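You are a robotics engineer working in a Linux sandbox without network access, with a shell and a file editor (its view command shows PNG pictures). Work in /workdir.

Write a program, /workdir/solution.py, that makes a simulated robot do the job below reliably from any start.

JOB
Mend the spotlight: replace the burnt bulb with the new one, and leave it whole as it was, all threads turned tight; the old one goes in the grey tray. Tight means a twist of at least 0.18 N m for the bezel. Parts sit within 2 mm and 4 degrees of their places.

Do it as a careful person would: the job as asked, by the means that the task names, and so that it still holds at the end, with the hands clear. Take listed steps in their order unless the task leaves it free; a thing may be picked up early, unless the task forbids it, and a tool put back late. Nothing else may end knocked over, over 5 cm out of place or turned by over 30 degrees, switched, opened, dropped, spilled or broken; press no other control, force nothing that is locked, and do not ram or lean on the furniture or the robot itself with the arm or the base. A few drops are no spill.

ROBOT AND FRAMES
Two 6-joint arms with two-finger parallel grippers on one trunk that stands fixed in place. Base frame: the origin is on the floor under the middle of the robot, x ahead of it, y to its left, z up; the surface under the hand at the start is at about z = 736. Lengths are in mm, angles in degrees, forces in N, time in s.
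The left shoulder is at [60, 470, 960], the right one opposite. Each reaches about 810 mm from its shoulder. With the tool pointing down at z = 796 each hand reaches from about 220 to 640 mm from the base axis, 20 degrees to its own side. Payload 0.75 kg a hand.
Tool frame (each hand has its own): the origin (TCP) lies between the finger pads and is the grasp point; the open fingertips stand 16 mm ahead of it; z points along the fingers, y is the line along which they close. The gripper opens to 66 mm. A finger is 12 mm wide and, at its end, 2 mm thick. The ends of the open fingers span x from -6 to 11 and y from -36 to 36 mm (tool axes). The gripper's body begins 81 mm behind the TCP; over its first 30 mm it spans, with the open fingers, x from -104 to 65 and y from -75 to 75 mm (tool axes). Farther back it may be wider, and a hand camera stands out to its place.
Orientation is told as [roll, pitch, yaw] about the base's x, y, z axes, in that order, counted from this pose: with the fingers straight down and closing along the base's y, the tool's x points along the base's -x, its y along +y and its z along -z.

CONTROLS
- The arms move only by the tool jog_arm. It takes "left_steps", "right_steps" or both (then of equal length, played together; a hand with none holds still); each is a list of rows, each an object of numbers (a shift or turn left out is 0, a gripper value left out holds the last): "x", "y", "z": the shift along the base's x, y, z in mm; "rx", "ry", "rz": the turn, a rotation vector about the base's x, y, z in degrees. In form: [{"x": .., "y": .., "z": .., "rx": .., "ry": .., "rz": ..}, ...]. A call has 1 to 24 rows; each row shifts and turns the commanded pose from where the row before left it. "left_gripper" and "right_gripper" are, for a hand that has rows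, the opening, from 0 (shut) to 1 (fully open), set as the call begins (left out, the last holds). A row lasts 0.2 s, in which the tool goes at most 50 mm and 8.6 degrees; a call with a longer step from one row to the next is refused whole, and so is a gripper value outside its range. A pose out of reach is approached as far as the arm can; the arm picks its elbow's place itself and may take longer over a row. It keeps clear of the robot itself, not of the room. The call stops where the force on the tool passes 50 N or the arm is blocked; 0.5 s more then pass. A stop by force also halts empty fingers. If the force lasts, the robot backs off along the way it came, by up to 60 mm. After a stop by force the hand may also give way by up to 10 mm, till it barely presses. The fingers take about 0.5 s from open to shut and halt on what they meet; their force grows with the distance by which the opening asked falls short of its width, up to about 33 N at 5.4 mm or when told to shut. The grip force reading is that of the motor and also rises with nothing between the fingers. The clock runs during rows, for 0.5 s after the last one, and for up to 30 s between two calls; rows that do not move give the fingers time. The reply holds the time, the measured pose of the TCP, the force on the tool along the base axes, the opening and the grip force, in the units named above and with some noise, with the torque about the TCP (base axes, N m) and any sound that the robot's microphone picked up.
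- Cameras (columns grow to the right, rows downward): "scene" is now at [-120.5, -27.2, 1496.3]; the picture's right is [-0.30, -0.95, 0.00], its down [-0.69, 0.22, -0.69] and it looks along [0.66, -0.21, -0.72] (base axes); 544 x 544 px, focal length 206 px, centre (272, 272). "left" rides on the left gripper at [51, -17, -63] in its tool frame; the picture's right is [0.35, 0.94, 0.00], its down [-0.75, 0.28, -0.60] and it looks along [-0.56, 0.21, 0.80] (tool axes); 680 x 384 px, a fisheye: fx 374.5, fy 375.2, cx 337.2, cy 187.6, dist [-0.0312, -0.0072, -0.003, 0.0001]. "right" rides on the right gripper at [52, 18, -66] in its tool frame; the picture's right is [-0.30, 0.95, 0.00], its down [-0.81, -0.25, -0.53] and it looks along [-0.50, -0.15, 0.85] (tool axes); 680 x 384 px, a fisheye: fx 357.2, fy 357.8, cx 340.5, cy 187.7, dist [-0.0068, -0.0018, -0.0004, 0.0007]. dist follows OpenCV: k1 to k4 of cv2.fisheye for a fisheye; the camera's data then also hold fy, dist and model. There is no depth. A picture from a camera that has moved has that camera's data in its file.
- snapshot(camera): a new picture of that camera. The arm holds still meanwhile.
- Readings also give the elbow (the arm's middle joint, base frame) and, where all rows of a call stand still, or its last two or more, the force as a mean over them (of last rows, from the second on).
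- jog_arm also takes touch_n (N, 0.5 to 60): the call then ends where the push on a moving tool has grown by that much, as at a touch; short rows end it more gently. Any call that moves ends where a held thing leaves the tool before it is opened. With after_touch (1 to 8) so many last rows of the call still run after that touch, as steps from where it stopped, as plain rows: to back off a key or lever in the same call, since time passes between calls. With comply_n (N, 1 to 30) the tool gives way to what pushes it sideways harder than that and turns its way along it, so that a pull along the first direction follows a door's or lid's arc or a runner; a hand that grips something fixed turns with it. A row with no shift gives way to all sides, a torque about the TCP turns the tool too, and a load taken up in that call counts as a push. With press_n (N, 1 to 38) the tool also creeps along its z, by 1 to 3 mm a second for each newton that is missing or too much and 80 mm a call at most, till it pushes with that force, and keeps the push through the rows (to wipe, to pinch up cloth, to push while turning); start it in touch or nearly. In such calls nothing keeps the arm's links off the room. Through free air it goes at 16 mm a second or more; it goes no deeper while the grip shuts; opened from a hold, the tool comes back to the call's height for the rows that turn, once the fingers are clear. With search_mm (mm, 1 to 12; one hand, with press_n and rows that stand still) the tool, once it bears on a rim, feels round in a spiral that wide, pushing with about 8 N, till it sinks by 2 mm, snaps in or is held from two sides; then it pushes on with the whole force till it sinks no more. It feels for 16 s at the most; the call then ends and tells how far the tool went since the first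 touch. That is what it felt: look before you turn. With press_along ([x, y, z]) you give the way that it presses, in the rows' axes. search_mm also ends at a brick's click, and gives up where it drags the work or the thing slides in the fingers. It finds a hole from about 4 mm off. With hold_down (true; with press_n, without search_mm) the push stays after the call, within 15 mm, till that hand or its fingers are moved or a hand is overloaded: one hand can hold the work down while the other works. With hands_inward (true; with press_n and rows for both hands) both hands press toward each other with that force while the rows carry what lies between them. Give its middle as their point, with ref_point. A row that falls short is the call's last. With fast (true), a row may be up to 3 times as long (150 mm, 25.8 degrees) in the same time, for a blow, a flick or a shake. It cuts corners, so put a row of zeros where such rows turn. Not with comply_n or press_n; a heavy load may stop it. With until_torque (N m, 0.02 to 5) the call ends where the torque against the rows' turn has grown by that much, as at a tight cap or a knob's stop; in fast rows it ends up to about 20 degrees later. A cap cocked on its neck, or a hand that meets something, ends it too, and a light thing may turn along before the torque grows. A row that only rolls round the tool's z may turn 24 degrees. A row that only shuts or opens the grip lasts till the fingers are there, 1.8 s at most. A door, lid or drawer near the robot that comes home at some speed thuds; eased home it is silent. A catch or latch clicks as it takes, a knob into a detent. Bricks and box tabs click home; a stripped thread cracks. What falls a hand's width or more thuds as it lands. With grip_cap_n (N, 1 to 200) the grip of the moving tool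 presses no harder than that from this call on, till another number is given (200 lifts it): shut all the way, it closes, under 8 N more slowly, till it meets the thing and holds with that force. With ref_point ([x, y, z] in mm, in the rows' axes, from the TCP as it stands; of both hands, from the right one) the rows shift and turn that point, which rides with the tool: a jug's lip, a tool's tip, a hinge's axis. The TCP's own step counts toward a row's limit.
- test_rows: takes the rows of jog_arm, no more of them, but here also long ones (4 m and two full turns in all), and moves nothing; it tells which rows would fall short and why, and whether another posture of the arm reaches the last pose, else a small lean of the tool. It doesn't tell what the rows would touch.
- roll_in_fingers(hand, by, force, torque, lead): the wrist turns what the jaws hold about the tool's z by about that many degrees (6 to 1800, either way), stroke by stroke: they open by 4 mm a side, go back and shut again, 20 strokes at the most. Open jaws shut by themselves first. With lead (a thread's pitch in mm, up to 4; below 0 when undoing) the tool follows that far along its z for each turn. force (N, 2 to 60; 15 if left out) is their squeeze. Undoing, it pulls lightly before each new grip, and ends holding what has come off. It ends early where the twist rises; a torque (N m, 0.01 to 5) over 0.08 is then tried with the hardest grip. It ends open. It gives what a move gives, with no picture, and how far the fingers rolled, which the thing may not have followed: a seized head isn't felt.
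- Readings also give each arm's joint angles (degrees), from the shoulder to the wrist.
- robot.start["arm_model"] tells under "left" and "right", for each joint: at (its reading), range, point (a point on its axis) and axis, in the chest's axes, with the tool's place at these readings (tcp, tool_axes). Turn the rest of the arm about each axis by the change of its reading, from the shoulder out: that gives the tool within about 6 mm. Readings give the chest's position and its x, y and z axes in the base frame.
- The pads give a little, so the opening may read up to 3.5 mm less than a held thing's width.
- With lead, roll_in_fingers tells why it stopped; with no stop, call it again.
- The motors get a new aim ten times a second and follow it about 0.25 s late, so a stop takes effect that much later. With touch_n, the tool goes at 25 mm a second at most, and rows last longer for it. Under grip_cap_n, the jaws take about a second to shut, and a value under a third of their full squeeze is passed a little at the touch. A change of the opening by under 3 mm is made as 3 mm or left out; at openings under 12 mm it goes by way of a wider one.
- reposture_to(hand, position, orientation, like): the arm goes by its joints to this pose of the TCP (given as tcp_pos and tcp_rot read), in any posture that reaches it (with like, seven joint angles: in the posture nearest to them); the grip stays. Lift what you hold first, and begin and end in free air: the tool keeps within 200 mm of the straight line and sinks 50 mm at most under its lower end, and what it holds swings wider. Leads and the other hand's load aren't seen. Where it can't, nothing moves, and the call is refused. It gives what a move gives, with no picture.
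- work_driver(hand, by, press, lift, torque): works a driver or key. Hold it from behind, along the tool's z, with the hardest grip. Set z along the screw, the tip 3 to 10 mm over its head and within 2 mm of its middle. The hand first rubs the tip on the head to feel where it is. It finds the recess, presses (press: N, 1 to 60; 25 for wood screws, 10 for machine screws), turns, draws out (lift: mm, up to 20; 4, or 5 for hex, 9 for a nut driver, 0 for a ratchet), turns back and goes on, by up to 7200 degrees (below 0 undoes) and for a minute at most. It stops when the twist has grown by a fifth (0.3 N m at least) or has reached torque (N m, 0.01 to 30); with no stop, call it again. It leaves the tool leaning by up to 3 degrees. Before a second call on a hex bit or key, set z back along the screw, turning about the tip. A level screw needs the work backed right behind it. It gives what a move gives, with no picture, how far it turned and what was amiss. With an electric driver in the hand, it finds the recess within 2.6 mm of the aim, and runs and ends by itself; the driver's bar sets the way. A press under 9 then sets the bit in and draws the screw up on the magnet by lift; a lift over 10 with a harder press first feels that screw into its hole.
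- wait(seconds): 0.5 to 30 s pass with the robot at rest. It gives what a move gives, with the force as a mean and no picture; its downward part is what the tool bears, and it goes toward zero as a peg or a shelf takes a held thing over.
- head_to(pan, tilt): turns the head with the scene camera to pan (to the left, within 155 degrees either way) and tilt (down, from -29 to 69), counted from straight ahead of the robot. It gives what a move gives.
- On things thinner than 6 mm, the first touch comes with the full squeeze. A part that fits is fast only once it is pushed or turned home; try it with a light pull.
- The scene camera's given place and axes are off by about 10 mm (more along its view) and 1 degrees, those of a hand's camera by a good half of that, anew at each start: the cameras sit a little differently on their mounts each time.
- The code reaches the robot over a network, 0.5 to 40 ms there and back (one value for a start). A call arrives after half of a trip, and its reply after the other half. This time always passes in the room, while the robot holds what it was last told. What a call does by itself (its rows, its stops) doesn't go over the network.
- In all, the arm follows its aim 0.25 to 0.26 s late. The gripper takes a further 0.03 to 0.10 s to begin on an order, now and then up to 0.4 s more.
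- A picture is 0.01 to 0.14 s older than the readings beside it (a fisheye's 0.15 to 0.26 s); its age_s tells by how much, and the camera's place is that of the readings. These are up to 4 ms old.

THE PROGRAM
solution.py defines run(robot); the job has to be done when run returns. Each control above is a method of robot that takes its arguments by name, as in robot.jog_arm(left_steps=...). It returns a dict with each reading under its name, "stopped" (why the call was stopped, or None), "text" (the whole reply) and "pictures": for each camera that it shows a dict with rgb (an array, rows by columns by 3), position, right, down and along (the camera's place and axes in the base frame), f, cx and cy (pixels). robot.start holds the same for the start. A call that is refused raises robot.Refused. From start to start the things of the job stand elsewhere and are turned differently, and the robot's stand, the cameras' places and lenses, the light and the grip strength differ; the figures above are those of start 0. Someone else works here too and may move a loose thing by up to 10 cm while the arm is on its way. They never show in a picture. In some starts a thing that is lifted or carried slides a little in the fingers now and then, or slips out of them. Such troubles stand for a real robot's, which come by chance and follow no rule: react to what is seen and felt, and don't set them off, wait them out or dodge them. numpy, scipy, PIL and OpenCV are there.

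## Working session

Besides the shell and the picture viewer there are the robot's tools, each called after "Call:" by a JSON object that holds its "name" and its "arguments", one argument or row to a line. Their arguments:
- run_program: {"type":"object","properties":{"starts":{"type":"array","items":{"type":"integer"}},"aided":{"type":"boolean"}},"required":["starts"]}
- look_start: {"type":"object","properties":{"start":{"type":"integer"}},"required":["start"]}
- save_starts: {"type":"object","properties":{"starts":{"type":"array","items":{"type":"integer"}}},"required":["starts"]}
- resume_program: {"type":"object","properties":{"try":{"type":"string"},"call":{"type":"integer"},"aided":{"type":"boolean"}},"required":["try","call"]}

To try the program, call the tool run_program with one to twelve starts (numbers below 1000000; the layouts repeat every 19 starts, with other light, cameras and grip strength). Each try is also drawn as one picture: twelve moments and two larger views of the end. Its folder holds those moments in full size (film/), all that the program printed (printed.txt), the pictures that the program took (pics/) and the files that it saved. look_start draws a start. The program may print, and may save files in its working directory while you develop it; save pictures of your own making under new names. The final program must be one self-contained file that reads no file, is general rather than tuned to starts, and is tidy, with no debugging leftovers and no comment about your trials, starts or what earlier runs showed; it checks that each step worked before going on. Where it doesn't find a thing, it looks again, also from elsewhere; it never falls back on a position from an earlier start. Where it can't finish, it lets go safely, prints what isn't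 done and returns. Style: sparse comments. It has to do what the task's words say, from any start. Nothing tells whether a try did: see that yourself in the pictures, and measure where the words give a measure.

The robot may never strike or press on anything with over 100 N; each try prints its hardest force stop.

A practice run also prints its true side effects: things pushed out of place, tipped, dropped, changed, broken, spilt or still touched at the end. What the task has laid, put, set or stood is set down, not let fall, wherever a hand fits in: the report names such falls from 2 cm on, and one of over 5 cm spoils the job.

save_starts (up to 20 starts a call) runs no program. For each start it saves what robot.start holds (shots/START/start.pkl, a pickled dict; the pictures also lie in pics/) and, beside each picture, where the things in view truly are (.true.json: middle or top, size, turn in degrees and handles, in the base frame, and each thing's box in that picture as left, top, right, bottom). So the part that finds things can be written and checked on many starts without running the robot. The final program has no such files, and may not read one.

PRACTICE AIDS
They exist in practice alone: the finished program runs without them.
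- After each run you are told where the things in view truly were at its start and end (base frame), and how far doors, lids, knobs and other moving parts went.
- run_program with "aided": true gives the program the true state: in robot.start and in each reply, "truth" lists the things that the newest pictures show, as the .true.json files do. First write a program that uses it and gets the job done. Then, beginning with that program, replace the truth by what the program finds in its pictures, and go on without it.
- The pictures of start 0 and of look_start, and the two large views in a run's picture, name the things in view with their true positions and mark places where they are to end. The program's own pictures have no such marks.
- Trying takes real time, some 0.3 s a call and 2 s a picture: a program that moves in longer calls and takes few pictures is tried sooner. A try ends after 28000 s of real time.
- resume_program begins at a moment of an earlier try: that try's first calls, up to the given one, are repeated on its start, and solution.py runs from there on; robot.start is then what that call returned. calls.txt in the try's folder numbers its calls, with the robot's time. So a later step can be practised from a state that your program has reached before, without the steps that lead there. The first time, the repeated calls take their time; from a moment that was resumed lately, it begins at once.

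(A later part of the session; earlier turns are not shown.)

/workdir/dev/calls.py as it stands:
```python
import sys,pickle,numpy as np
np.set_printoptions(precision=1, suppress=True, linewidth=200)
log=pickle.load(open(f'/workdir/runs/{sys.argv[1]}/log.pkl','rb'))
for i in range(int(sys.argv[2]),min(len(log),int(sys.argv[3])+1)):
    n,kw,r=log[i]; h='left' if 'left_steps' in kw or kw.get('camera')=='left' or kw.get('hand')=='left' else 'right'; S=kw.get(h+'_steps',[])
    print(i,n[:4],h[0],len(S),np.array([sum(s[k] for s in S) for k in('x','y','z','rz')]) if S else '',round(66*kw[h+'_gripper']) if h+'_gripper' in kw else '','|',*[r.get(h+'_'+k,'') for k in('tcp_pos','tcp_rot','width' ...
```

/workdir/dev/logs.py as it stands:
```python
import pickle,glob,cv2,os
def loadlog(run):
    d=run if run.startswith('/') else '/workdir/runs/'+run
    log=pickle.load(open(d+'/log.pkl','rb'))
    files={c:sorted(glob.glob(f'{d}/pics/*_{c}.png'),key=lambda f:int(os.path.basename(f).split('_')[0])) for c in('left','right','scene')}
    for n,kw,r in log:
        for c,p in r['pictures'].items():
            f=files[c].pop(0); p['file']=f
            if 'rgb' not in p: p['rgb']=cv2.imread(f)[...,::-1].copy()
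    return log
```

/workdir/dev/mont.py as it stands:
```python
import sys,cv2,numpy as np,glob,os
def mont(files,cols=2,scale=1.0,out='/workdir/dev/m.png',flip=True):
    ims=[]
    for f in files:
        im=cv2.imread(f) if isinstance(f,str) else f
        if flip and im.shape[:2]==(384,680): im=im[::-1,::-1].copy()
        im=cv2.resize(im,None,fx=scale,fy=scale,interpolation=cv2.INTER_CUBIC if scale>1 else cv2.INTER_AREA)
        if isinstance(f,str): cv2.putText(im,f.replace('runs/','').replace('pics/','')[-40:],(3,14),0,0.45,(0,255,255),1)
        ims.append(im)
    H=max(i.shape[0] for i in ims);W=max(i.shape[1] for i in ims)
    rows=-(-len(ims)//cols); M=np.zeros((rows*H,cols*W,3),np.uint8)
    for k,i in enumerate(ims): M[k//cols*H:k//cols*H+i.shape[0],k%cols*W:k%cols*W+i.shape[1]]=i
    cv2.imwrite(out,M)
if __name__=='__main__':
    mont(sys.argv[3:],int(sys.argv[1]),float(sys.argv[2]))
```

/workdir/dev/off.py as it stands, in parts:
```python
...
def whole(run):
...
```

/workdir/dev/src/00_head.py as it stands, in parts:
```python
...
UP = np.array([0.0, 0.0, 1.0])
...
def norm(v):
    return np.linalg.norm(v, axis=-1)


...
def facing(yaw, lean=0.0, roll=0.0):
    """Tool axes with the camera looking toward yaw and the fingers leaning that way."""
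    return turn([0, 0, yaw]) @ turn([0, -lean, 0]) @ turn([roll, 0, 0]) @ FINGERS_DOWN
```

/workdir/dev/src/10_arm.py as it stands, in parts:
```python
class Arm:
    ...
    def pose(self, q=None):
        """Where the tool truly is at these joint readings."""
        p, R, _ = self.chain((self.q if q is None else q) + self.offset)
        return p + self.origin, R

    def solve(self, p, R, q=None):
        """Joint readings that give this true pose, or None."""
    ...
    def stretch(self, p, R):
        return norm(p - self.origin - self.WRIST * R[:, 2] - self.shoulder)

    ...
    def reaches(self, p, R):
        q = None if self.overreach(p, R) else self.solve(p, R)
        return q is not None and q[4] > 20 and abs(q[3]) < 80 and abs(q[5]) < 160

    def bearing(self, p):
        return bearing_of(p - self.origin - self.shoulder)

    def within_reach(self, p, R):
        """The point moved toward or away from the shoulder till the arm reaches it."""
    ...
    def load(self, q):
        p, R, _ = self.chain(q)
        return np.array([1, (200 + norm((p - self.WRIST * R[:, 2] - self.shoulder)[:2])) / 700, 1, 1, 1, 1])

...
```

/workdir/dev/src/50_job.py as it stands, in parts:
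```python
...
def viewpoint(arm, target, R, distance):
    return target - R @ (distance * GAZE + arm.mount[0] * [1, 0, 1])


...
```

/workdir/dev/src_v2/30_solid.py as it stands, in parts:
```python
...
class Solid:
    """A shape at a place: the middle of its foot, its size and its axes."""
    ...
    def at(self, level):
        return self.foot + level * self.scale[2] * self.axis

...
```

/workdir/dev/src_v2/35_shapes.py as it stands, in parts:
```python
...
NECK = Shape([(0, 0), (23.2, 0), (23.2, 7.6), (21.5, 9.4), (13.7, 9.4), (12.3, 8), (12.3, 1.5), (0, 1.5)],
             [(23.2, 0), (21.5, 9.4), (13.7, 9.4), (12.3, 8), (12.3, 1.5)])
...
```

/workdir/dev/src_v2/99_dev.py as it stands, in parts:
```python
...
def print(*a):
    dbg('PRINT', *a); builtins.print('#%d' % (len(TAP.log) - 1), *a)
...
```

Call:
{"name": "run_program", "arguments": {
  "starts": [15,16,17,18,200,201,202,203,204,205,206,207],
  "aided": true
}}

```text
start 15: the program ran to its end; ended at 1085 s after 686 calls; force stops 0; side effects: none; picture: runs/027_start15/film.png
truly, at the start (base frame, mm): new bulb middle [330.0, 134.0, 754.0], turned 134.0 degrees; reflector middle [462.0, 50.0, 812.0], turned -79.0 degrees; lens middle [462.0, 50.0, 830.0], turned -79.0 degrees; bezel middle [462.0, 50.0, 810.0], turned -79.0 degrees; grey tray top [442.0, -74.0, 745.0], turned -84.0 degrees; scrap tray middle [442.0, -74.0, 753.0], turned -84.0 degrees; lamp body middle [462.0, 50.0, 769.0], turned -79.0 degrees; terminal block middle [404.0, -254.0, 760.0], turned -80.0 degrees; terminal block middle [501.0, -263.0, 760.0], turned -113.0 degrees; terminal block middle [394.0, -321.0, 760.0], turned -79.0 degrees; terminal block middle [457.0, -302.0, 760.0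], turned -74.0 degrees; black plug middle [285.0, 286.0, 749.0], turned -79.0 degrees; red plug middle [325.0, 289.0, 749.0], turned -79.0 degrees; terminal block middle [496.0, -347.0, 760.0], turned -63.0 degrees; terminal block middle [429.0, -376.0, 760.0], turned -87.0 degrees; white plug middle [362.0, 309.0, 749.0], turned -79.0 degrees
truly, at the end (base frame, mm): reflector middle [462.0, 50.0, 812.0], turned -80.0 degrees; lens middle [461.0, 51.0, 830.0], turned -81.0 degrees; bezel middle [462.0, 51.0, 810.0], turned -136.0 degrees; burnt bulb middle [440.0, -72.0, 757.0], turned -84.0 degrees; grey tray top [442.0, -73.0, 745.0], turned -84.0 degrees; black plug middle [285.0, 286.0, 749.0], turned -79.0 degrees; red plug middle [325.0, 289.0, 749.0], turned -79.0 degrees; terminal block middle [383.0, -455.0, 760.0], turned -31.0 degrees; white plug middle [362.0, 309.0, 749.0], turned -79.0 degrees; terminal block middle [394.0, -321.0, 760.0], turned -79.0 degrees; yellow plug middle [399.0, 323.0, 749.0], turned -79.0 degrees; terminal block middle [429.0, -376.0, 760.0], turned -87.0 degrees; blue plug middle [441.0, 320.0, 749.0], turned -79.0 degrees; terminal block middle [404.0, -254.0, 760.0], turned -80.0 degrees; terminal block middle [457.0, -302.0, 760.0], turned -74.0 degrees; terminal block middle [482.0, -425.0, 760.0], turned -91.0 degrees
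#682 The spotlight is mended.
cpu 50 real 1017 ['#674 END bezel level [-0.5  0.3 -0.2]']

start 16: the program ran to its end; ended at 972 s after 594 calls; force stops 0; side effects: none; picture: runs/027_start16/film.png
truly, at the start (base frame, mm): new bulb middle [381.0, 80.0, 756.0], turned -139.0 degrees; reflector middle [467.0, 129.0, 813.0], turned -80.0 degrees; lens middle [467.0, 129.0, 831.0], turned -80.0 degrees; bezel middle [467.0, 129.0, 811.0], turned -80.0 degrees; grey tray top [480.0, -5.0, 748.0], turned -68.0 degrees; terminal block middle [380.0, -157.0, 761.0], turned -103.0 degrees; scrap tray middle [480.0, -5.0, 756.0], turned -68.0 degrees; terminal block middle [451.0, -205.0, 761.0], turned -90.0 degrees; terminal block middle [390.0, -241.0, 761.0], turned -80.0 degrees; terminal block middle [416.0, -284.0, 761.0], turned -90.0 degrees; terminal block middle [523.0, -210.0, 761.0], turned -81.0 degrees; lamp body middle [467.0, 129.0, 771.0], turned -80.0 degrees; terminal block middle [477.0, -274.0, 761.0], turned -80.0 degrees; terminal block middle [376.0, -337.0, 761.0], turned -95.0 degrees; terminal block middle [436.0, -344.0, 761.0], turned -56.0 degrees; black plug middle [296.0, 369.0, 751.0], turned -80.0 degrees
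truly, at the end (base frame, mm): reflector middle [468.0, 129.0, 813.0], turned -80.0 degrees; lens middle [467.0, 129.0, 831.0], turned -81.0 degrees; bezel middle [468.0, 128.0, 811.0], turned -130.0 degrees; burnt bulb middle [480.0, -5.0, 760.0], turned -103.0 degrees; grey tray top [480.0, -5.0, 748.0], turned -68.0 degrees; terminal block middle [376.0, -337.0, 761.0], turned -95.0 degrees; black plug middle [296.0, 369.0, 751.0], turned -80.0 degrees; red plug middle [336.0, 371.0, 751.0], turned -80.0 degrees; white plug middle [374.0, 389.0, 751.0], turned -80.0 degrees; yellow plug middle [412.0, 403.0, 751.0], turned -80.0 degrees; terminal block middle [436.0, -344.0, 761.0], turned -56.0 degrees; terminal block middle [416.0, -284.0, 761.0], turned -90.0 degrees; terminal block middle [390.0, -241.0, 761.0], turned -80.0 degrees; blue plug middle [453.0, 398.0, 751.0], turned -80.0 degrees; terminal block middle [477.0, -274.0, 761.0], turned -80.0 degrees; terminal base middle [467.0, -531.0, 801.0], turned -80.0 degrees
#590 The spotlight is mended.
cpu 48 real 994 ['#582 END bezel level [ 0.7 -0.4 -0.2]']

start 17: the program ran to its end; ended at 1026 s after 631 calls; force stops 0; side effects: none; picture: runs/027_start17/film.png
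truly, at the start (base frame, mm): new bulb middle [358.0, 57.0, 742.0], turned 113.0 degrees; reflector middle [438.0, 110.0, 798.0], turned -87.0 degrees; lens middle [438.0, 110.0, 815.0], turned -87.0 degrees; bezel middle [438.0, 110.0, 796.0], turned -87.0 degrees; grey tray top [486.0, 7.0, 735.0], turned -78.0 degrees; terminal block middle [380.0, -162.0, 749.0], turned -100.0 degrees; terminal block middle [284.0, -207.0, 749.0], turned -82.0 degrees; terminal block middle [430.0, -217.0, 749.0], turned -68.0 degrees; terminal block middle [369.0, -251.0, 749.0], turned -136.0 degrees; scrap tray middle [486.0, 7.0, 744.0], turned -78.0 degrees; lamp body middle [438.0, 110.0, 757.0], turned -87.0 degrees; terminal block middle [318.0, -295.0, 749.0], turned -87.0 degrees; terminal block middle [375.0, -314.0, 749.0], turned -55.0 degrees; terminal block middle [508.0, -271.0, 749.0], turned -39.0 degrees; terminal block middle [466.0, -310.0, 749.0], turned -114.0 degrees; red plug middle [338.0, 366.0, 738.0], turned -87.0 degrees
truly, at the end (base frame, mm): new bulb middle [438.0, 110.0, 780.0], turned 122.0 degrees; reflector middle [438.0, 110.0, 798.0], turned -88.0 degrees; lens middle [438.0, 110.0, 815.0], turned -88.0 degrees; bezel middle [438.0, 110.0, 796.0], turned 1.0 degrees; burnt bulb middle [495.0, 12.0, 747.0], turned -74.0 degrees; grey tray top [486.0, 7.0, 735.0], turned -78.0 degrees; terminal block middle [298.0, -372.0, 749.0], turned -77.0 degrees; black plug middle [298.0, 369.0, 738.0], turned -87.0 degrees; red plug middle [338.0, 366.0, 738.0], turned -87.0 degrees; terminal block middle [318.0, -295.0, 749.0], turned -87.0 degrees; terminal block middle [375.0, -314.0, 749.0], turned -55.0 degrees; white plug middle [378.0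, 380.0, 738.0], turned -87.0 degrees; terminal block middle [416.0, -377.0, 749.0], turned -111.0 degrees; yellow plug middle [417.0, 389.0, 738.0], turned -87.0 degrees; terminal block middle [369.0, -251.0, 749.0], turned -136.0 degrees; blue plug middle [458.0, 379.0, 738.0], turned -87.0 degrees
#288 Trying again: the burnt bulb cannot be put down as it is held
#627 The spotlight is mended.
cpu 52 real 980 ['#619 END bezel level [-0.6  0.7  0.5]']

start 18: the program ran to its end; ended at 1049 s after 620 calls; force stops 0; side effects: none; picture: runs/027_start18/film.png
truly, at the start (base frame, mm): new bulb middle [457.0, -259.0, 752.0], turned -61.0 degrees; reflector middle [460.0, -151.0, 815.0], turned -100.0 degrees; lens middle [460.0, -151.0, 835.0], turned -100.0 degrees; bezel middle [460.0, -151.0, 813.0], turned -100.0 degrees; grey tray top [379.0, -29.0, 743.0], turned 168.0 degrees; scrap tray middle [379.0, -29.0, 751.0], turned 168.0 degrees; terminal block middle [384.0, -382.0, 757.0], turned -127.0 degrees; black plug middle [380.0, 132.0, 746.0], turned -100.0 degrees; red plug middle [419.0, 121.0, 746.0], turned -100.0 degrees; terminal block middle [345.0, -447.0, 757.0], turned -43.0 degrees; terminal block middle [237.0, -434.0, 757.0], turned -102.0 degrees; white plug middle [460.0, 126.0, 746.0], turned -100.0 degrees; terminal block middle [343.0, -503.0, 757.0], turned -111.0 degrees; lamp body middle [460.0, -151.0, 769.0], turned -100.0 degrees; terminal block middle [267.0, -502.0, 757.0], turned -109.0 degrees; terminal block middle [207.0, -473.0, 757.0], turned -105.0 degrees
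truly, at the end (base frame, mm): new bulb middle [460.0, -151.0, 795.0], turned -52.0 degrees; reflector middle [460.0, -151.0, 815.0], turned -101.0 degrees; lens middle [461.0, -150.0, 835.0], turned -101.0 degrees; bezel middle [460.0, -151.0, 813.0], turned 63.0 degrees; burnt bulb middle [384.0, -26.0, 756.0], turned -84.0 degrees; grey tray top [379.0, -29.0, 743.0], turned 168.0 degrees; terminal block middle [237.0, -434.0, 757.0], turned -102.0 degrees; terminal block middle [345.0, -447.0, 757.0], turned -43.0 degrees; terminal block middle [384.0, -382.0, 757.0], turned -127.0 degrees; terminal block middle [267.0, -502.0, 757.0], turned -109.0 degrees; terminal block middle [207.0, -473.0, 757.0], turned -105.0 degrees; terminal block middle [343.0, -503.0, 757.0], turned -111.0 degrees; terminal block middle [430.0, -500.0, 757.0], turned -134.0 degrees; terminal block middle [219.0, -571.0, 757.0], turned -65.0 degrees; terminal block middle [450.0, -576.0, 757.0], turned -125.0 degrees; terminal block middle [344.0, -639.0, 757.0], turned -86.0 degrees
#616 The spotlight is mended.
cpu 48 real 1054 ['#608 END bezel level [-0.4 -0.1  0.4]']

start 200: the program ran to its end; ended at 1335 s after 852 calls; force stops 0; side effects: none; picture: runs/027_start200/film.png
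truly, at the start (base frame, mm): new bulb middle [447.0, 103.0, 751.0], turned -137.0 degrees; reflector middle [517.0, 84.0, 806.0], turned -89.0 degrees; lens middle [517.0, 84.0, 824.0], turned -89.0 degrees; bezel middle [517.0, 84.0, 804.0], turned -89.0 degrees; grey tray top [418.0, -22.0, 744.0], turned -108.0 degrees; scrap tray middle [418.0, -22.0, 752.0], turned -108.0 degrees; terminal block middle [418.0, -187.0, 758.0], turned -75.0 degrees; terminal block middle [358.0, -255.0, 758.0], turned -101.0 degrees; terminal block middle [486.0, -210.0, 758.0], turned -85.0 degrees; lamp body middle [517.0, 84.0, 766.0], turned -89.0 degrees; black plug middle [385.0, 348.0, 747.0], turned -89.0 degrees; red plug middle [426.0, 343.0, 747.0], turned -89.0 degrees; terminal block middle [448.0, -304.0, 758.0], turned -95.0 degrees; terminal block middle [502.0, -263.0, 758.0], turned -61.0 degrees; terminal block middle [390.0, -344.0, 758.0], turned -71.0 degrees; white plug middle [465.0, 356.0, 747.0], turned -89.0 degrees
truly, at the end (base frame, mm): reflector middle [518.0, 84.0, 806.0], turned -88.0 degrees; lens middle [517.0, 84.0, 824.0], turned -87.0 degrees; bezel middle [517.0, 84.0, 804.0], turned -144.0 degrees; burnt bulb middle [419.0, -24.0, 755.0], turned -132.0 degrees; grey tray top [418.0, -22.0, 744.0], turned -108.0 degrees; terminal block middle [385.0, -404.0, 758.0], turned -76.0 degrees; terminal block middle [390.0, -344.0, 758.0], turned -71.0 degrees; black plug middle [385.0, 348.0, 747.0], turned -89.0 degrees; terminal block middle [358.0, -255.0, 758.0], turned -101.0 degrees; red plug middle [426.0, 343.0, 747.0], turned -89.0 degrees; terminal block middle [448.0, -304.0, 758.0], turned -95.0 degrees; white plug middle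 [465.0, 356.0, 747.0], turned -89.0 degrees; terminal block middle [510.0, -396.0, 758.0], turned -115.0 degrees; terminal base middle [414.0, -568.0, 790.0], turned -89.0 degrees; terminal block middle [418.0, -187.0, 758.0], turned -75.0 degrees; yellow plug middle [505.0, 364.0, 747.0], turned -89.0 degrees
#493 Trying again: there is no clear way for the left hand
#509 Trying again: there is no clear way for the left hand
#525 Trying again: there is no clear way for the left hand
#541 Trying again: there is no clear way for the left hand
#557 Trying again: there is no clear way for the left hand
#573 Trying again: there is no clear way for the left hand
#848 The spotlight is mended.
cpu 55 real 1226 ['#840 END bezel level [-0.2 -0.1 -0.1]']

start 201: the program ran to its end; ended at 1237 s after 776 calls; force stops 0; side effects: none; picture: runs/027_start201/film.png
truly, at the start (base frame, mm): new bulb middle [488.0, 61.0, 758.0], turned 27.0 degrees; reflector middle [499.0, -94.0, 813.0], turned -96.0 degrees; lens middle [499.0, -94.0, 831.0], turned -96.0 degrees; bezel middle [499.0, -94.0, 812.0], turned 101.0 degrees; grey tray top [406.0, -217.0, 750.0], turned -117.0 degrees; black plug middle [402.0, 184.0, 753.0], turned -96.0 degrees; red plug middle [441.0, 175.0, 753.0], turned -96.0 degrees; white plug middle [482.0, 183.0, 753.0], turned -96.0 degrees; yellow plug middle [523.0, 185.0, 753.0], turned -96.0 degrees; blue plug middle [561.0, 169.0, 753.0], turned -96.0 degrees; lamp body middle [499.0, -94.0, 772.0], turned -96.0 degrees; scrap tray middle [406.0, -217.0, 758.0], turned -117.0 degrees; terminal block middle [336.0, -337.0, 765.0], turned -59.0 degrees; terminal block middle [288.0, -416.0, 765.0], turned -118.0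 degrees; terminal block middle [397.0, -407.0, 765.0], turned -116.0 degrees; terminal block middle [455.0, -379.0, 765.0], turned -94.0 degrees
truly, at the end (base frame, mm): reflector middle [498.0, -93.0, 813.0], turned -99.0 degrees; lens middle [498.0, -93.0, 831.0], turned -98.0 degrees; bezel middle [499.0, -94.0, 811.0], turned -24.0 degrees; burnt bulb middle [409.0, -216.0, 762.0], turned -101.0 degrees; grey tray top [406.0, -217.0, 750.0], turned -117.0 degrees; terminal block middle [288.0, -416.0, 765.0], turned -118.0 degrees; terminal block middle [336.0, -337.0, 765.0], turned -59.0 degrees; terminal block middle [397.0, -407.0, 765.0], turned -116.0 degrees; terminal block middle [318.0, -492.0, 765.0], turned -127.0 degrees; terminal block middle [255.0, -522.0, 765.0], turned -98.0 degrees; terminal block middle [410.0, -485.0, 765.0], turned -84.0 degrees; terminal block middle [455.0, -379.0, 765.0], turned -94.0 degrees; scrap tray middle [406.0, -217.0, 758.0], turned -117.0 degrees; terminal block middle [409.0, -558.0, 765.0], turned -89.0 degrees; terminal block middle [516.0, -450.0, 765.0], turned -100.0 degrees; black plug middle [402.0, 184.0, 753.0], turned -96.0 degrees
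#368 Trying again: the new bulb is not where it was
#773 The spotlight is mended.
cpu 52 real 1147 ['#764 END bezel level [-1.  -0.2  0.5]']

start 202: the program ran to its end; ended at 1142 s after 749 calls; force stops 0; side effects: none; picture: runs/027_start202/film.png
truly, at the start (base frame, mm): new bulb middle [556.0, -114.0, 744.0], turned 166.0 degrees; reflector middle [474.0, -40.0, 802.0], turned -90.0 degrees; bezel middle [474.0, -41.0, 800.0], turned -90.0 degrees; grey tray top [380.0, -152.0, 736.0], turned -95.0 degrees; scrap tray middle [380.0, -152.0, 745.0], turned -95.0 degrees; terminal block middle [313.0, -319.0, 749.0], turned -124.0 degrees; terminal block middle [435.0, -322.0, 749.0], turned -78.0 degrees; lamp body middle [474.0, -41.0, 759.0], turned -90.0 degrees; red plug middle [386.0, 220.0, 739.0], turned -90.0 degrees; black plug middle [346.0, 225.0, 739.0], turned -90.0 degrees; white plug middle [426.0, 232.0, 739.0], turned -90.0 degrees; terminal block middle [445.0, -391.0, 749.0], turned -97.0 degrees; terminal block middle [377.0, -421.0, 749.0], turned -87.0 degrees; yellow plug middle [466.0, 239.0, 739.0], turned -90.0 degrees; blue plug middle [506.0, 228.0, 739.0], turned -90.0 degrees; terminal block middle [298.0, -439.0, 749.0], turned -89.0 degrees
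truly, at the end (base frame, mm): reflector middle [473.0, -41.0, 802.0], turned -97.0 degrees; lens middle [473.0, -41.0, 820.0], turned -94.0 degrees; bezel middle [474.0, -40.0, 800.0], turned -72.0 degrees; burnt bulb middle [380.0, -150.0, 748.0], turned -107.0 degrees; grey tray top [380.0, -152.0, 736.0], turned -95.0 degrees; terminal block middle [298.0, -439.0, 749.0], turned -89.0 degrees; terminal block middle [313.0, -319.0, 749.0], turned -124.0 degrees; terminal block middle [377.0, -421.0, 749.0], turned -87.0 degrees; terminal block middle [277.0, -487.0, 749.0], turned -55.0 degrees; terminal block middle [352.0, -485.0, 749.0], turned -100.0 degrees; terminal block middle [445.0, -391.0, 749.0], turned -97.0 degrees; terminal block middle [435.0, -322.0, 749.0], turned -78.0 degrees; terminal block middle [399.0, -525.0, 749.0], turned -46.0 degrees; black plug middle [346.0, 225.0, 739.0], turned -90.0 degrees; red plug middle [386.0, 220.0, 739.0], turned -90.0 degrees; white plug middle [426.0, 232.0, 739.0], turned -90.0 degrees
#746 The spotlight is mended.
cpu 50 real 1118 ['#737 END bezel level [-0.5 -0.4 -0. ]']

start 203: the program ran to its end; ended at 1221 s after 757 calls; force stops 0; side effects: none; picture: runs/027_start203/film.png
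truly, at the start (base frame, mm): new bulb middle [492.0, 75.0, 743.0], turned 101.0 degrees; reflector middle [478.0, -47.0, 799.0], turned -81.0 degrees; lens middle [478.0, -47.0, 817.0], turned -81.0 degrees; bezel middle [478.0, -47.0, 797.0], turned -81.0 degrees; grey tray top [461.0, -172.0, 736.0], turned -64.0 degrees; scrap tray middle [461.0, -172.0, 745.0], turned -64.0 degrees; lamp body middle [478.0, -47.0, 758.0], turned -81.0 degrees; terminal block middle [388.0, -369.0, 748.0], turned -81.0 degrees; terminal block middle [489.0, -343.0, 748.0], turned -119.0 degrees; black plug middle [311.0, 196.0, 739.0], turned -81.0 degrees; red plug middle [351.0, 197.0, 739.0], turned -81.0 degrees; white plug middle [388.0, 215.0, 739.0], turned -81.0 degrees; terminal block middle [395.0, -416.0, 748.0], turned -81.0 degrees; terminal block middle [462.0, -406.0, 748.0], turned -87.0 degrees; yellow plug middle [427.0, 229.0, 739.0], turned -81.0 degrees; blue plug middle [468.0, 223.0, 739.0], turned -81.0 degrees
truly, at the end (base frame, mm): new bulb middle [478.0, -47.0, 781.0], turned 97.0 degrees; reflector middle [479.0, -47.0, 799.0], turned -82.0 degrees; lens middle [479.0, -47.0, 817.0], turned -79.0 degrees; bezel middle [478.0, -47.0, 797.0], turned -53.0 degrees; burnt bulb middle [464.0, -169.0, 748.0], turned -91.0 degrees; grey tray top [461.0, -172.0, 736.0], turned -64.0 degrees; terminal block middle [388.0, -369.0, 748.0], turned -81.0 degrees; terminal block middle [395.0, -416.0, 748.0], turned -81.0 degrees; terminal block middle [430.0, -472.0, 748.0], turned -86.0 degrees; terminal block middle [462.0, -406.0, 748.0], turned -87.0 degrees; terminal block middle [489.0, -343.0, 748.0], turned -119.0 degrees; black plug middle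 [311.0, 196.0, 739.0], turned -81.0 degrees; white plug middle [388.0, 215.0, 739.0], turned -81.0 degrees; red plug middle [351.0, 197.0, 739.0], turned -81.0 degrees; terminal block middle [397.0, -557.0, 748.0], turned -53.0 degrees; yellow plug middle [427.0, 229.0, 739.0], turned -81.0 degrees
#753 The spotlight is mended.
cpu 52 real 1207 ['#745 END bezel level [-0.7  0.5 -0.2]']

start 204: the program ran to its end; ended at 1027 s after 637 calls; force stops 0; side effects: none; picture: runs/027_start204/film.png
truly, at the start (base frame, mm): new bulb middle [486.0, 194.0, 746.0], turned 11.0 degrees; reflector middle [446.0, 73.0, 809.0], turned -92.0 degrees; lens middle [446.0, 73.0, 829.0], turned -92.0 degrees; bezel middle [446.0, 73.0, 807.0], turned -92.0 degrees; grey tray top [345.0, 186.0, 736.0], turned 177.0 degrees; scrap tray middle [345.0, 186.0, 745.0], turned 177.0 degrees; red plug middle [368.0, 337.0, 740.0], turned -92.0 degrees; black plug middle [328.0, 343.0, 740.0], turned -92.0 degrees; white plug middle [409.0, 348.0, 740.0], turned -92.0 degrees; yellow plug middle [449.0, 353.0, 740.0], turned -92.0 degrees; blue plug middle [488.0, 340.0, 740.0], turned -92.0 degrees; lamp body middle [446.0, 73.0, 762.0], turned -92.0 degrees; terminal block middle [308.0, -183.0, 749.0], turned -110.0 degrees; terminal block middle [395.0, -206.0, 749.0], turned -74.0 degrees; terminal block middle [304.0, -239.0, 749.0], turned -59.0 degrees; lamp leaflet middle [629.0, 78.0, 861.0], turned -92.0 degrees
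truly, at the end (base frame, mm): reflector middle [446.0, 73.0, 809.0], turned -91.0 degrees; lens middle [446.0, 73.0, 829.0], turned -91.0 degrees; bezel middle [446.0, 73.0, 807.0], turned 9.0 degrees; burnt bulb middle [347.0, 185.0, 750.0], turned -91.0 degrees; grey tray top [345.0, 186.0, 736.0], turned 177.0 degrees; terminal block middle [261.0, -363.0, 749.0], turned -118.0 degrees; terminal block middle [291.0, -320.0, 749.0], turned -92.0 degrees; terminal block middle [356.0, -325.0, 749.0], turned -82.0 degrees; black plug middle [328.0, 343.0, 740.0], turned -92.0 degrees; terminal block middle [386.0, -387.0, 749.0], turned -71.0 degrees; red plug middle [368.0, 337.0, 740.0], turned -92.0 degrees; white plug middle [409.0, 348.0, 740.0], turned -92.0 degrees; terminal block middle [304.0, -239.0, 749.0], turned -59.0 degrees; terminal block middle [395.0, -273.0, 749.0], turned -62.0 degrees; terminal block middle [454.0, -420.0, 749.0], turned -97.0 degrees; yellow plug middle [449.0, 353.0, 740.0], turned -92.0 degrees
#634 The spotlight is mended.
cpu 48 real 1024 ['#625 END bezel level [ 0.   0.1 -0.5]']

start 205: the program ran to its end; ended at 1097 s after 686 calls; force stops 0; side effects: none; picture: runs/027_start205/film.png
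truly, at the start (base frame, mm): new bulb middle [330.0, 134.0, 754.0], turned 134.0 degrees; reflector middle [462.0, 50.0, 812.0], turned -79.0 degrees; lens middle [462.0, 50.0, 830.0], turned -79.0 degrees; bezel middle [462.0, 50.0, 810.0], turned -79.0 degrees; grey tray top [442.0, -74.0, 745.0], turned -84.0 degrees; scrap tray middle [442.0, -74.0, 753.0], turned -84.0 degrees; red plug middle [325.0, 289.0, 749.0], turned -79.0 degrees; black plug middle [285.0, 286.0, 749.0], turned -79.0 degrees; terminal block middle [404.0, -254.0, 760.0], turned -80.0 degrees; lamp body middle [462.0, 50.0, 769.0], turned -79.0 degrees; white plug middle [362.0, 309.0, 749.0], turned -79.0 degrees; yellow plug middle [399.0, 323.0, 749.0], turned -79.0 degrees; blue plug middle [441.0, 320.0, 749.0], turned -79.0 degrees; terminal block middle [394.0, -321.0, 760.0], turned -79.0 degrees; terminal block middle [457.0, -302.0, 760.0], turned -74.0 degrees; terminal block middle [501.0, -262.0, 760.0], turned -113.0 degrees
truly, at the end (base frame, mm): reflector middle [461.0, 50.0, 812.0], turned -80.0 degrees; lens middle [461.0, 51.0, 830.0], turned -80.0 degrees; bezel middle [462.0, 50.0, 810.0], turned -138.0 degrees; burnt bulb middle [443.0, -70.0, 757.0], turned -98.0 degrees; grey tray top [442.0, -74.0, 745.0], turned -84.0 degrees; black plug middle [285.0, 286.0, 749.0], turned -79.0 degrees; terminal block middle [383.0, -455.0, 760.0], turned -31.0 degrees; red plug middle [325.0, 289.0, 749.0], turned -79.0 degrees; white plug middle [362.0, 309.0, 749.0], turned -79.0 degrees; terminal block middle [394.0, -321.0, 760.0], turned -79.0 degrees; yellow plug middle [399.0, 323.0, 749.0], turned -79.0 degrees; terminal block middle [429.0, -376.0, 760.0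], turned -87.0 degrees; terminal block middle [404.0, -254.0, 760.0], turned -80.0 degrees; blue plug middle [441.0, 320.0, 749.0], turned -79.0 degrees; terminal block middle [457.0, -302.0, 760.0], turned -74.0 degrees; terminal block middle [482.0, -425.0, 760.0], turned -91.0 degrees
#682 The spotlight is mended.
cpu 50 real 1064 ['#674 END bezel level [-0.6  0.5 -0.2]']

start 206: the program ran to its end; ended at 991 s after 613 calls; force stops 0; side effects: none; picture: runs/027_start206/film.png
truly, at the start (base frame, mm): new bulb middle [381.0, 80.0, 756.0], turned -139.0 degrees; reflector middle [467.0, 129.0, 813.0], turned -80.0 degrees; lens middle [467.0, 129.0, 831.0], turned -80.0 degrees; bezel middle [467.0, 129.0, 811.0], turned -80.0 degrees; grey tray top [480.0, -4.0, 748.0], turned -68.0 degrees; terminal block middle [381.0, -157.0, 761.0], turned -103.0 degrees; terminal block middle [390.0, -241.0, 761.0], turned -80.0 degrees; terminal block middle [451.0, -205.0, 761.0], turned -90.0 degrees; red plug middle [336.0, 371.0, 751.0], turned -80.0 degrees; black plug middle [296.0, 369.0, 751.0], turned -80.0 degrees; white plug middle [374.0, 390.0, 751.0], turned -80.0 degrees; lamp body middle [467.0, 129.0, 771.0], turned -80.0 degrees; scrap tray middle [480.0, -4.0, 756.0], turned -68.0 degrees; yellow plug middle [412.0, 403.0, 751.0], turned -80.0 degrees; blue plug middle [453.0, 399.0, 751.0], turned -80.0 degrees; terminal block middle [416.0, -284.0, 761.0], turned -90.0 degrees
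truly, at the end (base frame, mm): reflector middle [468.0, 128.0, 813.0], turned -81.0 degrees; lens middle [468.0, 128.0, 831.0], turned -80.0 degrees; bezel middle [467.0, 129.0, 811.0], turned 43.0 degrees; burnt bulb middle [480.0, -4.0, 760.0], turned -103.0 degrees; grey tray top [480.0, -4.0, 748.0], turned -68.0 degrees; black plug middle [296.0, 369.0, 751.0], turned -80.0 degrees; red plug middle [336.0, 371.0, 751.0], turned -80.0 degrees; terminal block middle [376.0, -336.0, 761.0], turned -95.0 degrees; white plug middle [374.0, 390.0, 751.0], turned -80.0 degrees; yellow plug middle [412.0, 403.0, 751.0], turned -80.0 degrees; terminal block middle [437.0, -344.0, 761.0], turned -56.0 degrees; terminal block middle [416.0, -284.0, 761.0], turned -90.0 degrees; terminal block middle [390.0, -241.0, 761.0], turned -80.0 degrees; blue plug middle [453.0, 399.0, 751.0], turned -80.0 degrees; terminal block middle [477.0, -273.0, 761.0], turned -80.0 degrees; terminal base middle [467.0, -531.0, 801.0], turned -80.0 degrees
#609 The spotlight is mended.
cpu 48 real 1014 ['#601 END bezel level [-0.5  0.4 -0.4]']

start 207: the program ran to its end; ended at 971 s after 607 calls; force stops 0; side effects: none; picture: runs/027_start207/film.png
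truly, at the start (base frame, mm): new bulb middle [358.0, 57.0, 742.0], turned 113.0 degrees; reflector middle [438.0, 110.0, 798.0], turned -87.0 degrees; lens middle [438.0, 110.0, 815.0], turned -87.0 degrees; bezel middle [438.0, 110.0, 796.0], turned -87.0 degrees; grey tray top [486.0, 7.0, 735.0], turned -78.0 degrees; terminal block middle [380.0, -162.0, 749.0], turned -100.0 degrees; terminal block middle [284.0, -207.0, 749.0], turned -82.0 degrees; terminal block middle [430.0, -217.0, 749.0], turned -68.0 degrees; terminal block middle [369.0, -251.0, 749.0], turned -136.0 degrees; scrap tray middle [486.0, 7.0, 744.0], turned -78.0 degrees; lamp body middle [438.0, 110.0, 757.0], turned -87.0 degrees; terminal block middle [318.0, -295.0, 749.0], turned -87.0 degrees; terminal block middle [375.0, -314.0, 749.0], turned -55.0 degrees; red plug middle [338.0, 366.0, 738.0], turned -87.0 degrees; terminal block middle [508.0, -271.0, 749.0], turned -39.0 degrees; black plug middle [298.0, 369.0, 738.0], turned -87.0 degrees
truly, at the end (base frame, mm): new bulb middle [438.0, 110.0, 780.0], turned 122.0 degrees; reflector middle [439.0, 110.0, 798.0], turned -89.0 degrees; lens middle [439.0, 110.0, 815.0], turned -89.0 degrees; bezel middle [438.0, 110.0, 796.0], turned 2.0 degrees; burnt bulb middle [488.0, 7.0, 747.0], turned -76.0 degrees; grey tray top [486.0, 7.0, 735.0], turned -78.0 degrees; terminal block middle [298.0, -372.0, 749.0], turned -77.0 degrees; black plug middle [298.0, 369.0, 738.0], turned -87.0 degrees; red plug middle [338.0, 366.0, 738.0], turned -87.0 degrees; terminal block middle [318.0, -295.0, 749.0], turned -87.0 degrees; terminal block middle [375.0, -314.0, 749.0], turned -55.0 degrees; white plug middle [378.0, 380.0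, 738.0], turned -87.0 degrees; terminal block middle [416.0, -377.0, 749.0], turned -111.0 degrees; yellow plug middle [417.0, 389.0, 738.0], turned -87.0 degrees; terminal block middle [369.0, -251.0, 749.0], turned -136.0 degrees; blue plug middle [458.0, 379.0, 738.0], turned -87.0 degrees
#603 The spotlight is mended.
cpu 48 real 964 ['#595 END bezel level [-0.7  0.7  0.5]']
```

```bash
cd /workdir/dev && python3 rep.py 027 | grep -v "sear scr\|mended\|clear way" | cut -c1-200 | sed 's/   final//' | awk '/^==/{printf "\n%s",$2; next}{printf " %s",$0}'; echo; grep -B3 -A1 "PRINT Trying" /workdir/runs/027_start200/dbg.txt | head -12 | cut -c1-170;  grep -B6 -A1 "PRINT Trying" /workdir/runs/027_start17/dbg.txt | cut -c1-170; for s in 15 17 200 202; do echo "s$s $(grep -h "^#[0-9]* \(run\|stop\|step\|gripped\) " /workdir/runs/027_start$s/dbg.txt | tail -19 | awk '{printf "%.0f:%s ",$3,$4}')"; done
```

```text
027_start15   lamp lift/tilt (0.0, 1, 663) F (33, 320) wiggles [3, 0, 0] twist (0.88, 0.88) ['[-0.5  0.3 -0.2]']  bez[0. 0. 0.] ref[ 0. -1.  0.] len[-1.  0.  0.] new[0. 0. 0.] old [-2.  1.  4.]
027_start16   lamp lift/tilt (2.0, 1, 473) F (35, 54) wiggles [0, 0, 0] twist (0.8, 0.8) ['[ 0.7 -0.4 -0.2]']  bez[0. 0. 0.] ref[0. 1. 0.] len[-1.  1.  0.] new[0. 0. 0.] old [0. 0. 4.]
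027_start17    #288 PRINT Trying again: the burnt bulb cannot be put down as it is held   events: 286 burnt bulb tilt 15; 326 burnt bulb tilt 22   lamp lift/tilt (0.0, 1, 578) F (32, 286) wiggles [0, 0, 0] twist (0.75, 0.75) ['[-0.6  0.7  0.5]']  bez[0. 0. 0.] ref[0. 0. 0.] len[0. 0. 0.] new[0. 0. 0.] old [9. 5. 3.]
027_start18   lamp lift/tilt (1.0, 1, 524) F (33, 64) wiggles [0, 0, 0] twist (0.66, 0.66) ['[-0.4 -0.1  0.4]']  bez[0. 0. 0.] ref[0. 0. 0.] len[1. 1. 0.] new[0. 0. 0.] old [5. 3. 5.]
027_start200   lamp lift/tilt (2.0, 1, 165) F (36, 475) wiggles [0, 0, 0] twist (0.68, 0.68) ['[-0.2 -0.1 -0.1]']  bez[0. 0. 0.] ref[1. 0. 0.] len[0. 0. 0.] new[0. 0. 0.] old [ 1. -2.  3.]
027_start201    #368 PRINT Trying again: the new bulb is not where it was   events: 366 new bulb moved [-27.  82.   0.] tilt 0   lamp lift/tilt (1.0, 1, 753) F (37, 69) wiggles [0, 0, 0] twist (1.34, 1.34) ['[-1.  -0.2  0.5]']  bez[ 0.  0. -1.] ref[-1.  1.  0.] len[-1.  1.  0.] new[-1.  0.  0.] old [3. 1. 4.]
027_start202   lamp lift/tilt (3.0, 1, 607) F (37, 105) wiggles [2, 0, 0] twist (1.14, 1.14) ['[-0.5 -0.4 -0. ]']  bez[0. 0. 0.] ref[-1. -2.  0.] len[-1. -2.  0.] new[-1. -1.  0.] old [0. 2. 3.]
027_start203   lamp lift/tilt (1.0, 0, 604) F (36, 58) wiggles [0, 0, 0] twist (0.79, 0.79) ['[-0.7  0.5 -0.2]']  bez[0. 0. 0.] ref[1. 0. 0.] len[1. 0. 0.] new[0. 0. 0.] old [3. 3. 3.]
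027_start204   lamp lift/tilt (1.0, 2, 563) F (38, 59) wiggles [2, 0, 0] twist (1.19, 1.19) ['[ 0.   0.1 -0.5]']  bez[0. 0. 0.] ref[0. 0. 0.] len[0. 0. 0.] new[-1.  0.  0.] old [ 2. -1.  5.]
027_start205   lamp lift/tilt (0.0, 1, 605) F (31, 388) wiggles [0, 0, 0] twist (0.76, 0.76) ['[-0.6  0.5 -0.2]']  bez[0. 0. 0.] ref[-1.  0.  0.] len[-1.  1.  0.] new[-1.  0.  0.] old [1. 4. 4.]
027_start206   lamp lift/tilt (1.0, 2, 518) F (34, 63) wiggles [0, 0, 0] twist (1.15, 1.15) ['[-0.5  0.4 -0.4]']  bez[0. 0. 0.] ref[ 1. -1.  0.] len[ 1. -1.  0.] new[ 1. -1.  0.] old [0. 0. 4.]
027_start207   lamp lift/tilt (0.0, 1, 569) F (35, 602) wiggles [2, 17, 0] twist (0.76, 0.76) ['[-0.7  0.7  0.5]']  bez[0. 0. 0.] ref[1. 0. 0.] len[1. 0. 0.] new[0. 0. 0.] old [2. 0. 3.]
#488 confirm bezel [526.1 220.6 740.1] d [ 0. -0. -0.] tilt 0.0 m 0.84 err [0.2 0.1 0.1] tt 0 
#488 confirm burnt bulb [427.5 -26.6 744.2] d [ 0.3 -0.1 -0. ] tilt 0.0 m 0.77 err [-0.4  0.9  0.6] tt 0 
#488 plan bezel 4.0 ('left', 22, -28, array([525.7,  80.7, 780.4]))
#493 PRINT Trying again: there is no clear way for the left hand
#500 confirm bezel [526.5 220.7 740.1] d [ 0.5  0.1 -0. ] tilt 0.0 m 0.84 err [0.7 0.2 0.1] tt 0 
--
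#504 confirm bezel [526.5 220.7 740.1] d [ 0. -0. -0.] tilt 0.0 m 0.84 err [0.7 0.1 0.1] tt 0 
#504 confirm burnt bulb [427.7 -26.5 744.2] d [ 0.2  0.  -0. ] tilt 0.0 m 0.78 err [-0.2  0.9  0.6] tt 0 
#504 plan bezel 4.0 ('left', 22, -28, array([525.7,  80.7, 780.4]))
#509 PRINT Trying again: there is no clear way for the left hand
#516 confirm bezel [526.2 220.9 740.1] d [-0.4  0.2 -0. ] tilt 0.0 m 0.83 err [0.3 0.4 0.1] tt 0 
--
#265 plan burnt bulb 7.53 ('left', 15, -45, array([483.5,  -2.4, 737.6]))
#269 confirm burnt bulb [432.1 100.  771.5] d [-0.   0.1  0. ] tilt 1.4 m 0.57 err [-0.3  0.4  0.6] tt 0 
#276 shut [ 0.5 -0.5  0.3] [ 0.1 -0.2 -0.1] w 20.7 Tz 0.04
#278 confirm burnt bulb [432.5 100.1 771.5] d [0.4 0.  0. ] tilt 1.4 m 0.52 err [0.2 0.4 0.6] tt 0 
#284 confirm scrap tray [483.3  -0.  733.9] d [-0.2  2.4 -0. ] tilt 0.0 m 0.30 err [4.1 2.2 0.2] tt 0 
#288 confirm scrap tray [486.   -3.8 733.9] d [ 2.5 -1.4  0. ] tilt 0.0 m 0.52 err [ 6.9 -1.6  0.2] tt 0 
#288 PRINT Trying again: the burnt bulb cannot be put down as it is held
#293 hold same burnt bulb [381.7 -16.9 754.5] d [-0.   0.2  0.2] tilt 0.4 m 0.63 err [-1.5  1.3  0.6] tt 1 
s15 -64:0.05 0:-0.4 49:-0.02 40:0.13 32:0.05 23:0.0 14:0.07 5:0.02 -4:0.06 -13:0.02 -22:0.07 -31:0.02 -40:0.06 -49:0.15 -57:0.2 -63:0.24 0:0.2 49:0.21 43:0.88 
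s17 -11:0.08 -20:0.05 -28:-0.0 -35:0.12 -44:0.04 -51:0.1 -59:0.09 -67:0.08 -76:0.04 -84:0.04 -85:0.15 0:0.6 77:0.02 69:0.18 61:0.23 54:0.35 53:0.28 45:0.52 45:0.75 
s200 -61:-0.01 0:-0.2 48:-0.01 39:-0.0 29:-0.04 18:0.01 6:0.03 -6:0.01 -18:0.0 -29:0.05 -40:0.02 -49:0.07 -58:0.16 -60:0.15 0:0. 49:0.2 40:0.26 30:0.52 29:0.68 
s202 0:-0.4 -50:-0.02 -41:-0.07 -32:-0.04 -23:-0.03 -13:-0.08 -3:-0.06 7:-0.06 17:0.01 27:-0.07 36:0.07 45:-0.05 54:-0.04 57:0.08 0:-0.6 -51:0.08 -42:0.15 -33:0.2 -27:1.14 
```

```bash
cd /workdir/dev && cat > seatstat.py <<'E'
import sys,glob,pickle,numpy as np
np.set_printoptions(precision=1, suppress=True, linewidth=200)
rows=[]
for d in sorted(sum([glob.glob(f'/workdir/runs/{a}_*') for a in sys.argv[1:]],[])):
    log=pickle.load(open(d+'/log.pkl','rb')); D={k:[] for k in('new bulb','reflector','lens','bezel')}
    for n,kw,r in log[-90:]:
        T={t['name']:t for t in r.get('truth') or []}
        if 'lamp body' in T:
            for k in D:
                if k in T: D[k].append(np.r_[np.array(T[k]['centre'][:2])-T['lamp body']['centre'][:2],T[k]['tilt']])
    rows.append([np.linalg.norm(np.mean(v,0)[:2]) if len(v)>8 else np.nan for v in D.values()])
print(np.array(rows).T)
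E
python3 seatstat.py 026 027; grep -A6 "entry" /workdir/runs/027_start207/dbg.txt | sed -n '9,16p' | cut -c1-150; grep " seat \| down " /workdir/runs/027_start207/dbg.txt | tail -8| cut -c1-50;  python3 calls.py 027_start200 489 494 | cut -c1-150
```

```text
[[0.3 0.1 nan 0.1 0.3 0.3 0.2 0.5 0.6 0.2 0.3 0.3 0.1 0.4 0.1 0.2 0.2 0.3 0.1 0.6 0.6 1.  0.4 0.1]
 [0.4 0.3 0.  0.7 0.2 0.2 0.3 0.4 0.7 0.5 0.8 0.3 0.5 0.8 0.2 0.1 0.3 0.5 0.4 1.2 0.6 1.1 0.4 0.4]
 [0.4 0.2 0.3 0.2 0.6 0.6 0.3 0.7 0.5 0.5 1.1 0.4 0.5 0.8 0.1 0.8 0.  0.3 0.4 1.2 0.2 1.1 0.6 0.4]
 [0.  0.2 0.2 0.1 0.  0.1 0.  0.4 0.1 0.1 0.  0.1 0.1 0.3 0.  0.1 0.  0.  0.1 0.3 0.1 0.1 0.2 0.1]]
#390 entry [ 0.2 -0.2  0.8] [-0.  -0.   0.1] w 39.9 Tz -0.01
#393 hold same reflector [432.7  99.6 788. ] d [-0.2  0.4 -0. ] tilt 0.8 m 0.35 err [-0.2  0.6  4.8] tt 2 
#393 hold free reflector [438.4  94.8 781.8] d [ 5.5 -4.4 -6.3] tilt 8.1 m 0.37 err [ 4.2 -2.3 -1.6] tt 2 
#393 seat [ 1.4 -0.8  2.2] [-0.6 -0.6  0.2] w 39.9 Tz 0.08
#394 seat [ 0.8 -0.4  2.1] [-0.5 -0.4 -0.1] w 39.9 Tz 0.03
#395 seat [ 1.  -0.6  2.2] [-0.5 -0.5  0. ] w 39.9 Tz 0.05
#396 seat [ 0.8 -0.3  2.4] [-0.7 -0.2  0. ] w 39.9 Tz -0.02
--
#406 seat [-1.1  0.1  2.4] [-0.6 -0.6 -0.1] w 39.9
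#407 seat [-0.8 -1.   2.2] [-0.2 -0.5 -0. ] w 39.9
#408 seat [-0.3 -0.5  2. ] [-0.9 -0.6 -0.1] w 39.9
#409 seat [ 2.  -1.4  2.3] [-0.2  0.1  0.1] w 39.9
#410 seat [ 2.3 -1.8  2.3] [ 0.1 -0.   0.3] w 39.9
#411 down [ 2.4 -1.4  2.2] [-0.5 -0.   0.3] w 39.9
#467 seat [ 0.2 -0.4  0.3] [-0.2 -0.1  0.2] w 49.3
#467 down [ 0.2 -0.4  0.3] [-0.2 -0.1  0.2] w 49.3
489 repo l 0   | [391.0, 30.5, 863.6] [1.1, 2.9, -55.6] 65.9 [-12.1, 16.2, -5.5] -0.04  
490 jog_ l 16 [119.7 102.6 -30.8 -26.8]  | [510.6, 130.3, 847.1] [-0.9, -7.6, -82.4] 65.9 [5.2, -4.2, 6.5] -0.04  
491 jog_ l 1 [0. 0. 0. 0.]  | [510.6, 130.3, 847.1] [-0.9, -7.6, -82.4] 65.9 [5.0, -4.3, 6.0] -0.06  
492 snap l 0   |       
493 repo l 0   | [510.3, 130.5, 847.5] [-1.1, -7.4, -82.4] 65.9 [-14.6, 8.9, -4.3] 0.07  
494 jog_ l 1 [-0.3  0.2  0.4 -0. ]  | [510.3, 130.5, 847.6] [-1.1, -7.4, -82.4] 65.9 [-15.5, 10.2, -4.6] 0.06  
```

```bash
cd /workdir/dev && python3 - <<'E'
from off import *
A,P,S=whole('027_start200')
a=A['left']; print(a.offset)
q=P[492].q.copy(); p,R=a.pose(q); print(a.stretch(p,R),q)
for h in range(0,100,15):
    w=a.within_reach(p+h*UP,R); print(h,w-p,round(a.stretch(w,R),1),a.solve(w,R))
neck=Solid(NECK,*S['fixed'][2]); pt=neck.at(15)
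for farther in (0,20,40):
  for lean in (0,10,20,30):
    R=facing(a.bearing(pt)+40,lean); wanted=viewpoint(a,pt,R,130+farther); p=a.within_reach(wanted,R)
    print(farther,lean,p,round(norm(p-wanted)),a.reaches(p,R),[a.solve(a.within_reach(p+h*UP,R),R) is not None for h in (0,15,30,45,60)])
print(neck.foot)
E
```

```text
[-0.    0.17 -0.16  1.08 -2.82  1.93]
555.4089022615393 [ 34.85  46.62  58.42   6.47  70.69 -49.6 ]
0 [0. 0. 0.] 555.4 [ 34.85  46.62  58.42   6.47  70.69 -49.6 ]
15 [ 0.  0. 15.] 557.9 [ 34.85  45.68  57.23   6.36  72.8  -49.3 ]
30 [ 0.  0. 30.] 560.7 [ 34.85  44.87  55.83   6.26  75.   -49.  ]
45 [ 0.  0. 45.] 564.0 [ 34.85  44.19  54.18   6.17  77.31 -48.69]
60 [ 0.  0. 60.] 567.6 [ 34.85  43.66  52.26   6.09  79.73 -48.37]
75 [ 0.  0. 75.] 571.6 [ 34.85  43.31  50.04   6.03  82.29 -48.05]
90 [ 0.  0. 90.] 576.0 [ 34.85  43.15  47.47   5.97  85.   -47.71]
0 0 [499.01  86.13 835.64] 8 True [True, True, True, True, True]
0 10 [497.28  80.84 831.27] 0 True [True, True, True, True, True]
0 20 [490.41  80.83 825.62] 0 True [True, True, True, True, True]
0 30 [484.62  80.81 818.86] 0 True [True, True, True, True, True]
20 0 [492.05  83.51 852.96] 4 True [True, True, True, True, True]
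20 10 [484.42  80.81 846.59] 0 True [True, True, True, True, True]
20 20 [475.09  80.79 838.48] 0 True [True, True, True, True, True]
20 30 [467.3   80.77 828.86] 0 True [True, True, True, True, True]
40 0 [485.03  80.81 870.28] 0 True [True, True, True, True, True]
40 10 [471.57  80.78 861.91] 0 True [True, True, True, True, True]
40 20 [459.76  80.76 851.33] 0 True [True, True, True, True, True]
40 30 [449.98  80.73 838.86] 0 True [True, True, True, True, True]
[526.13  80.91 775.31]
```

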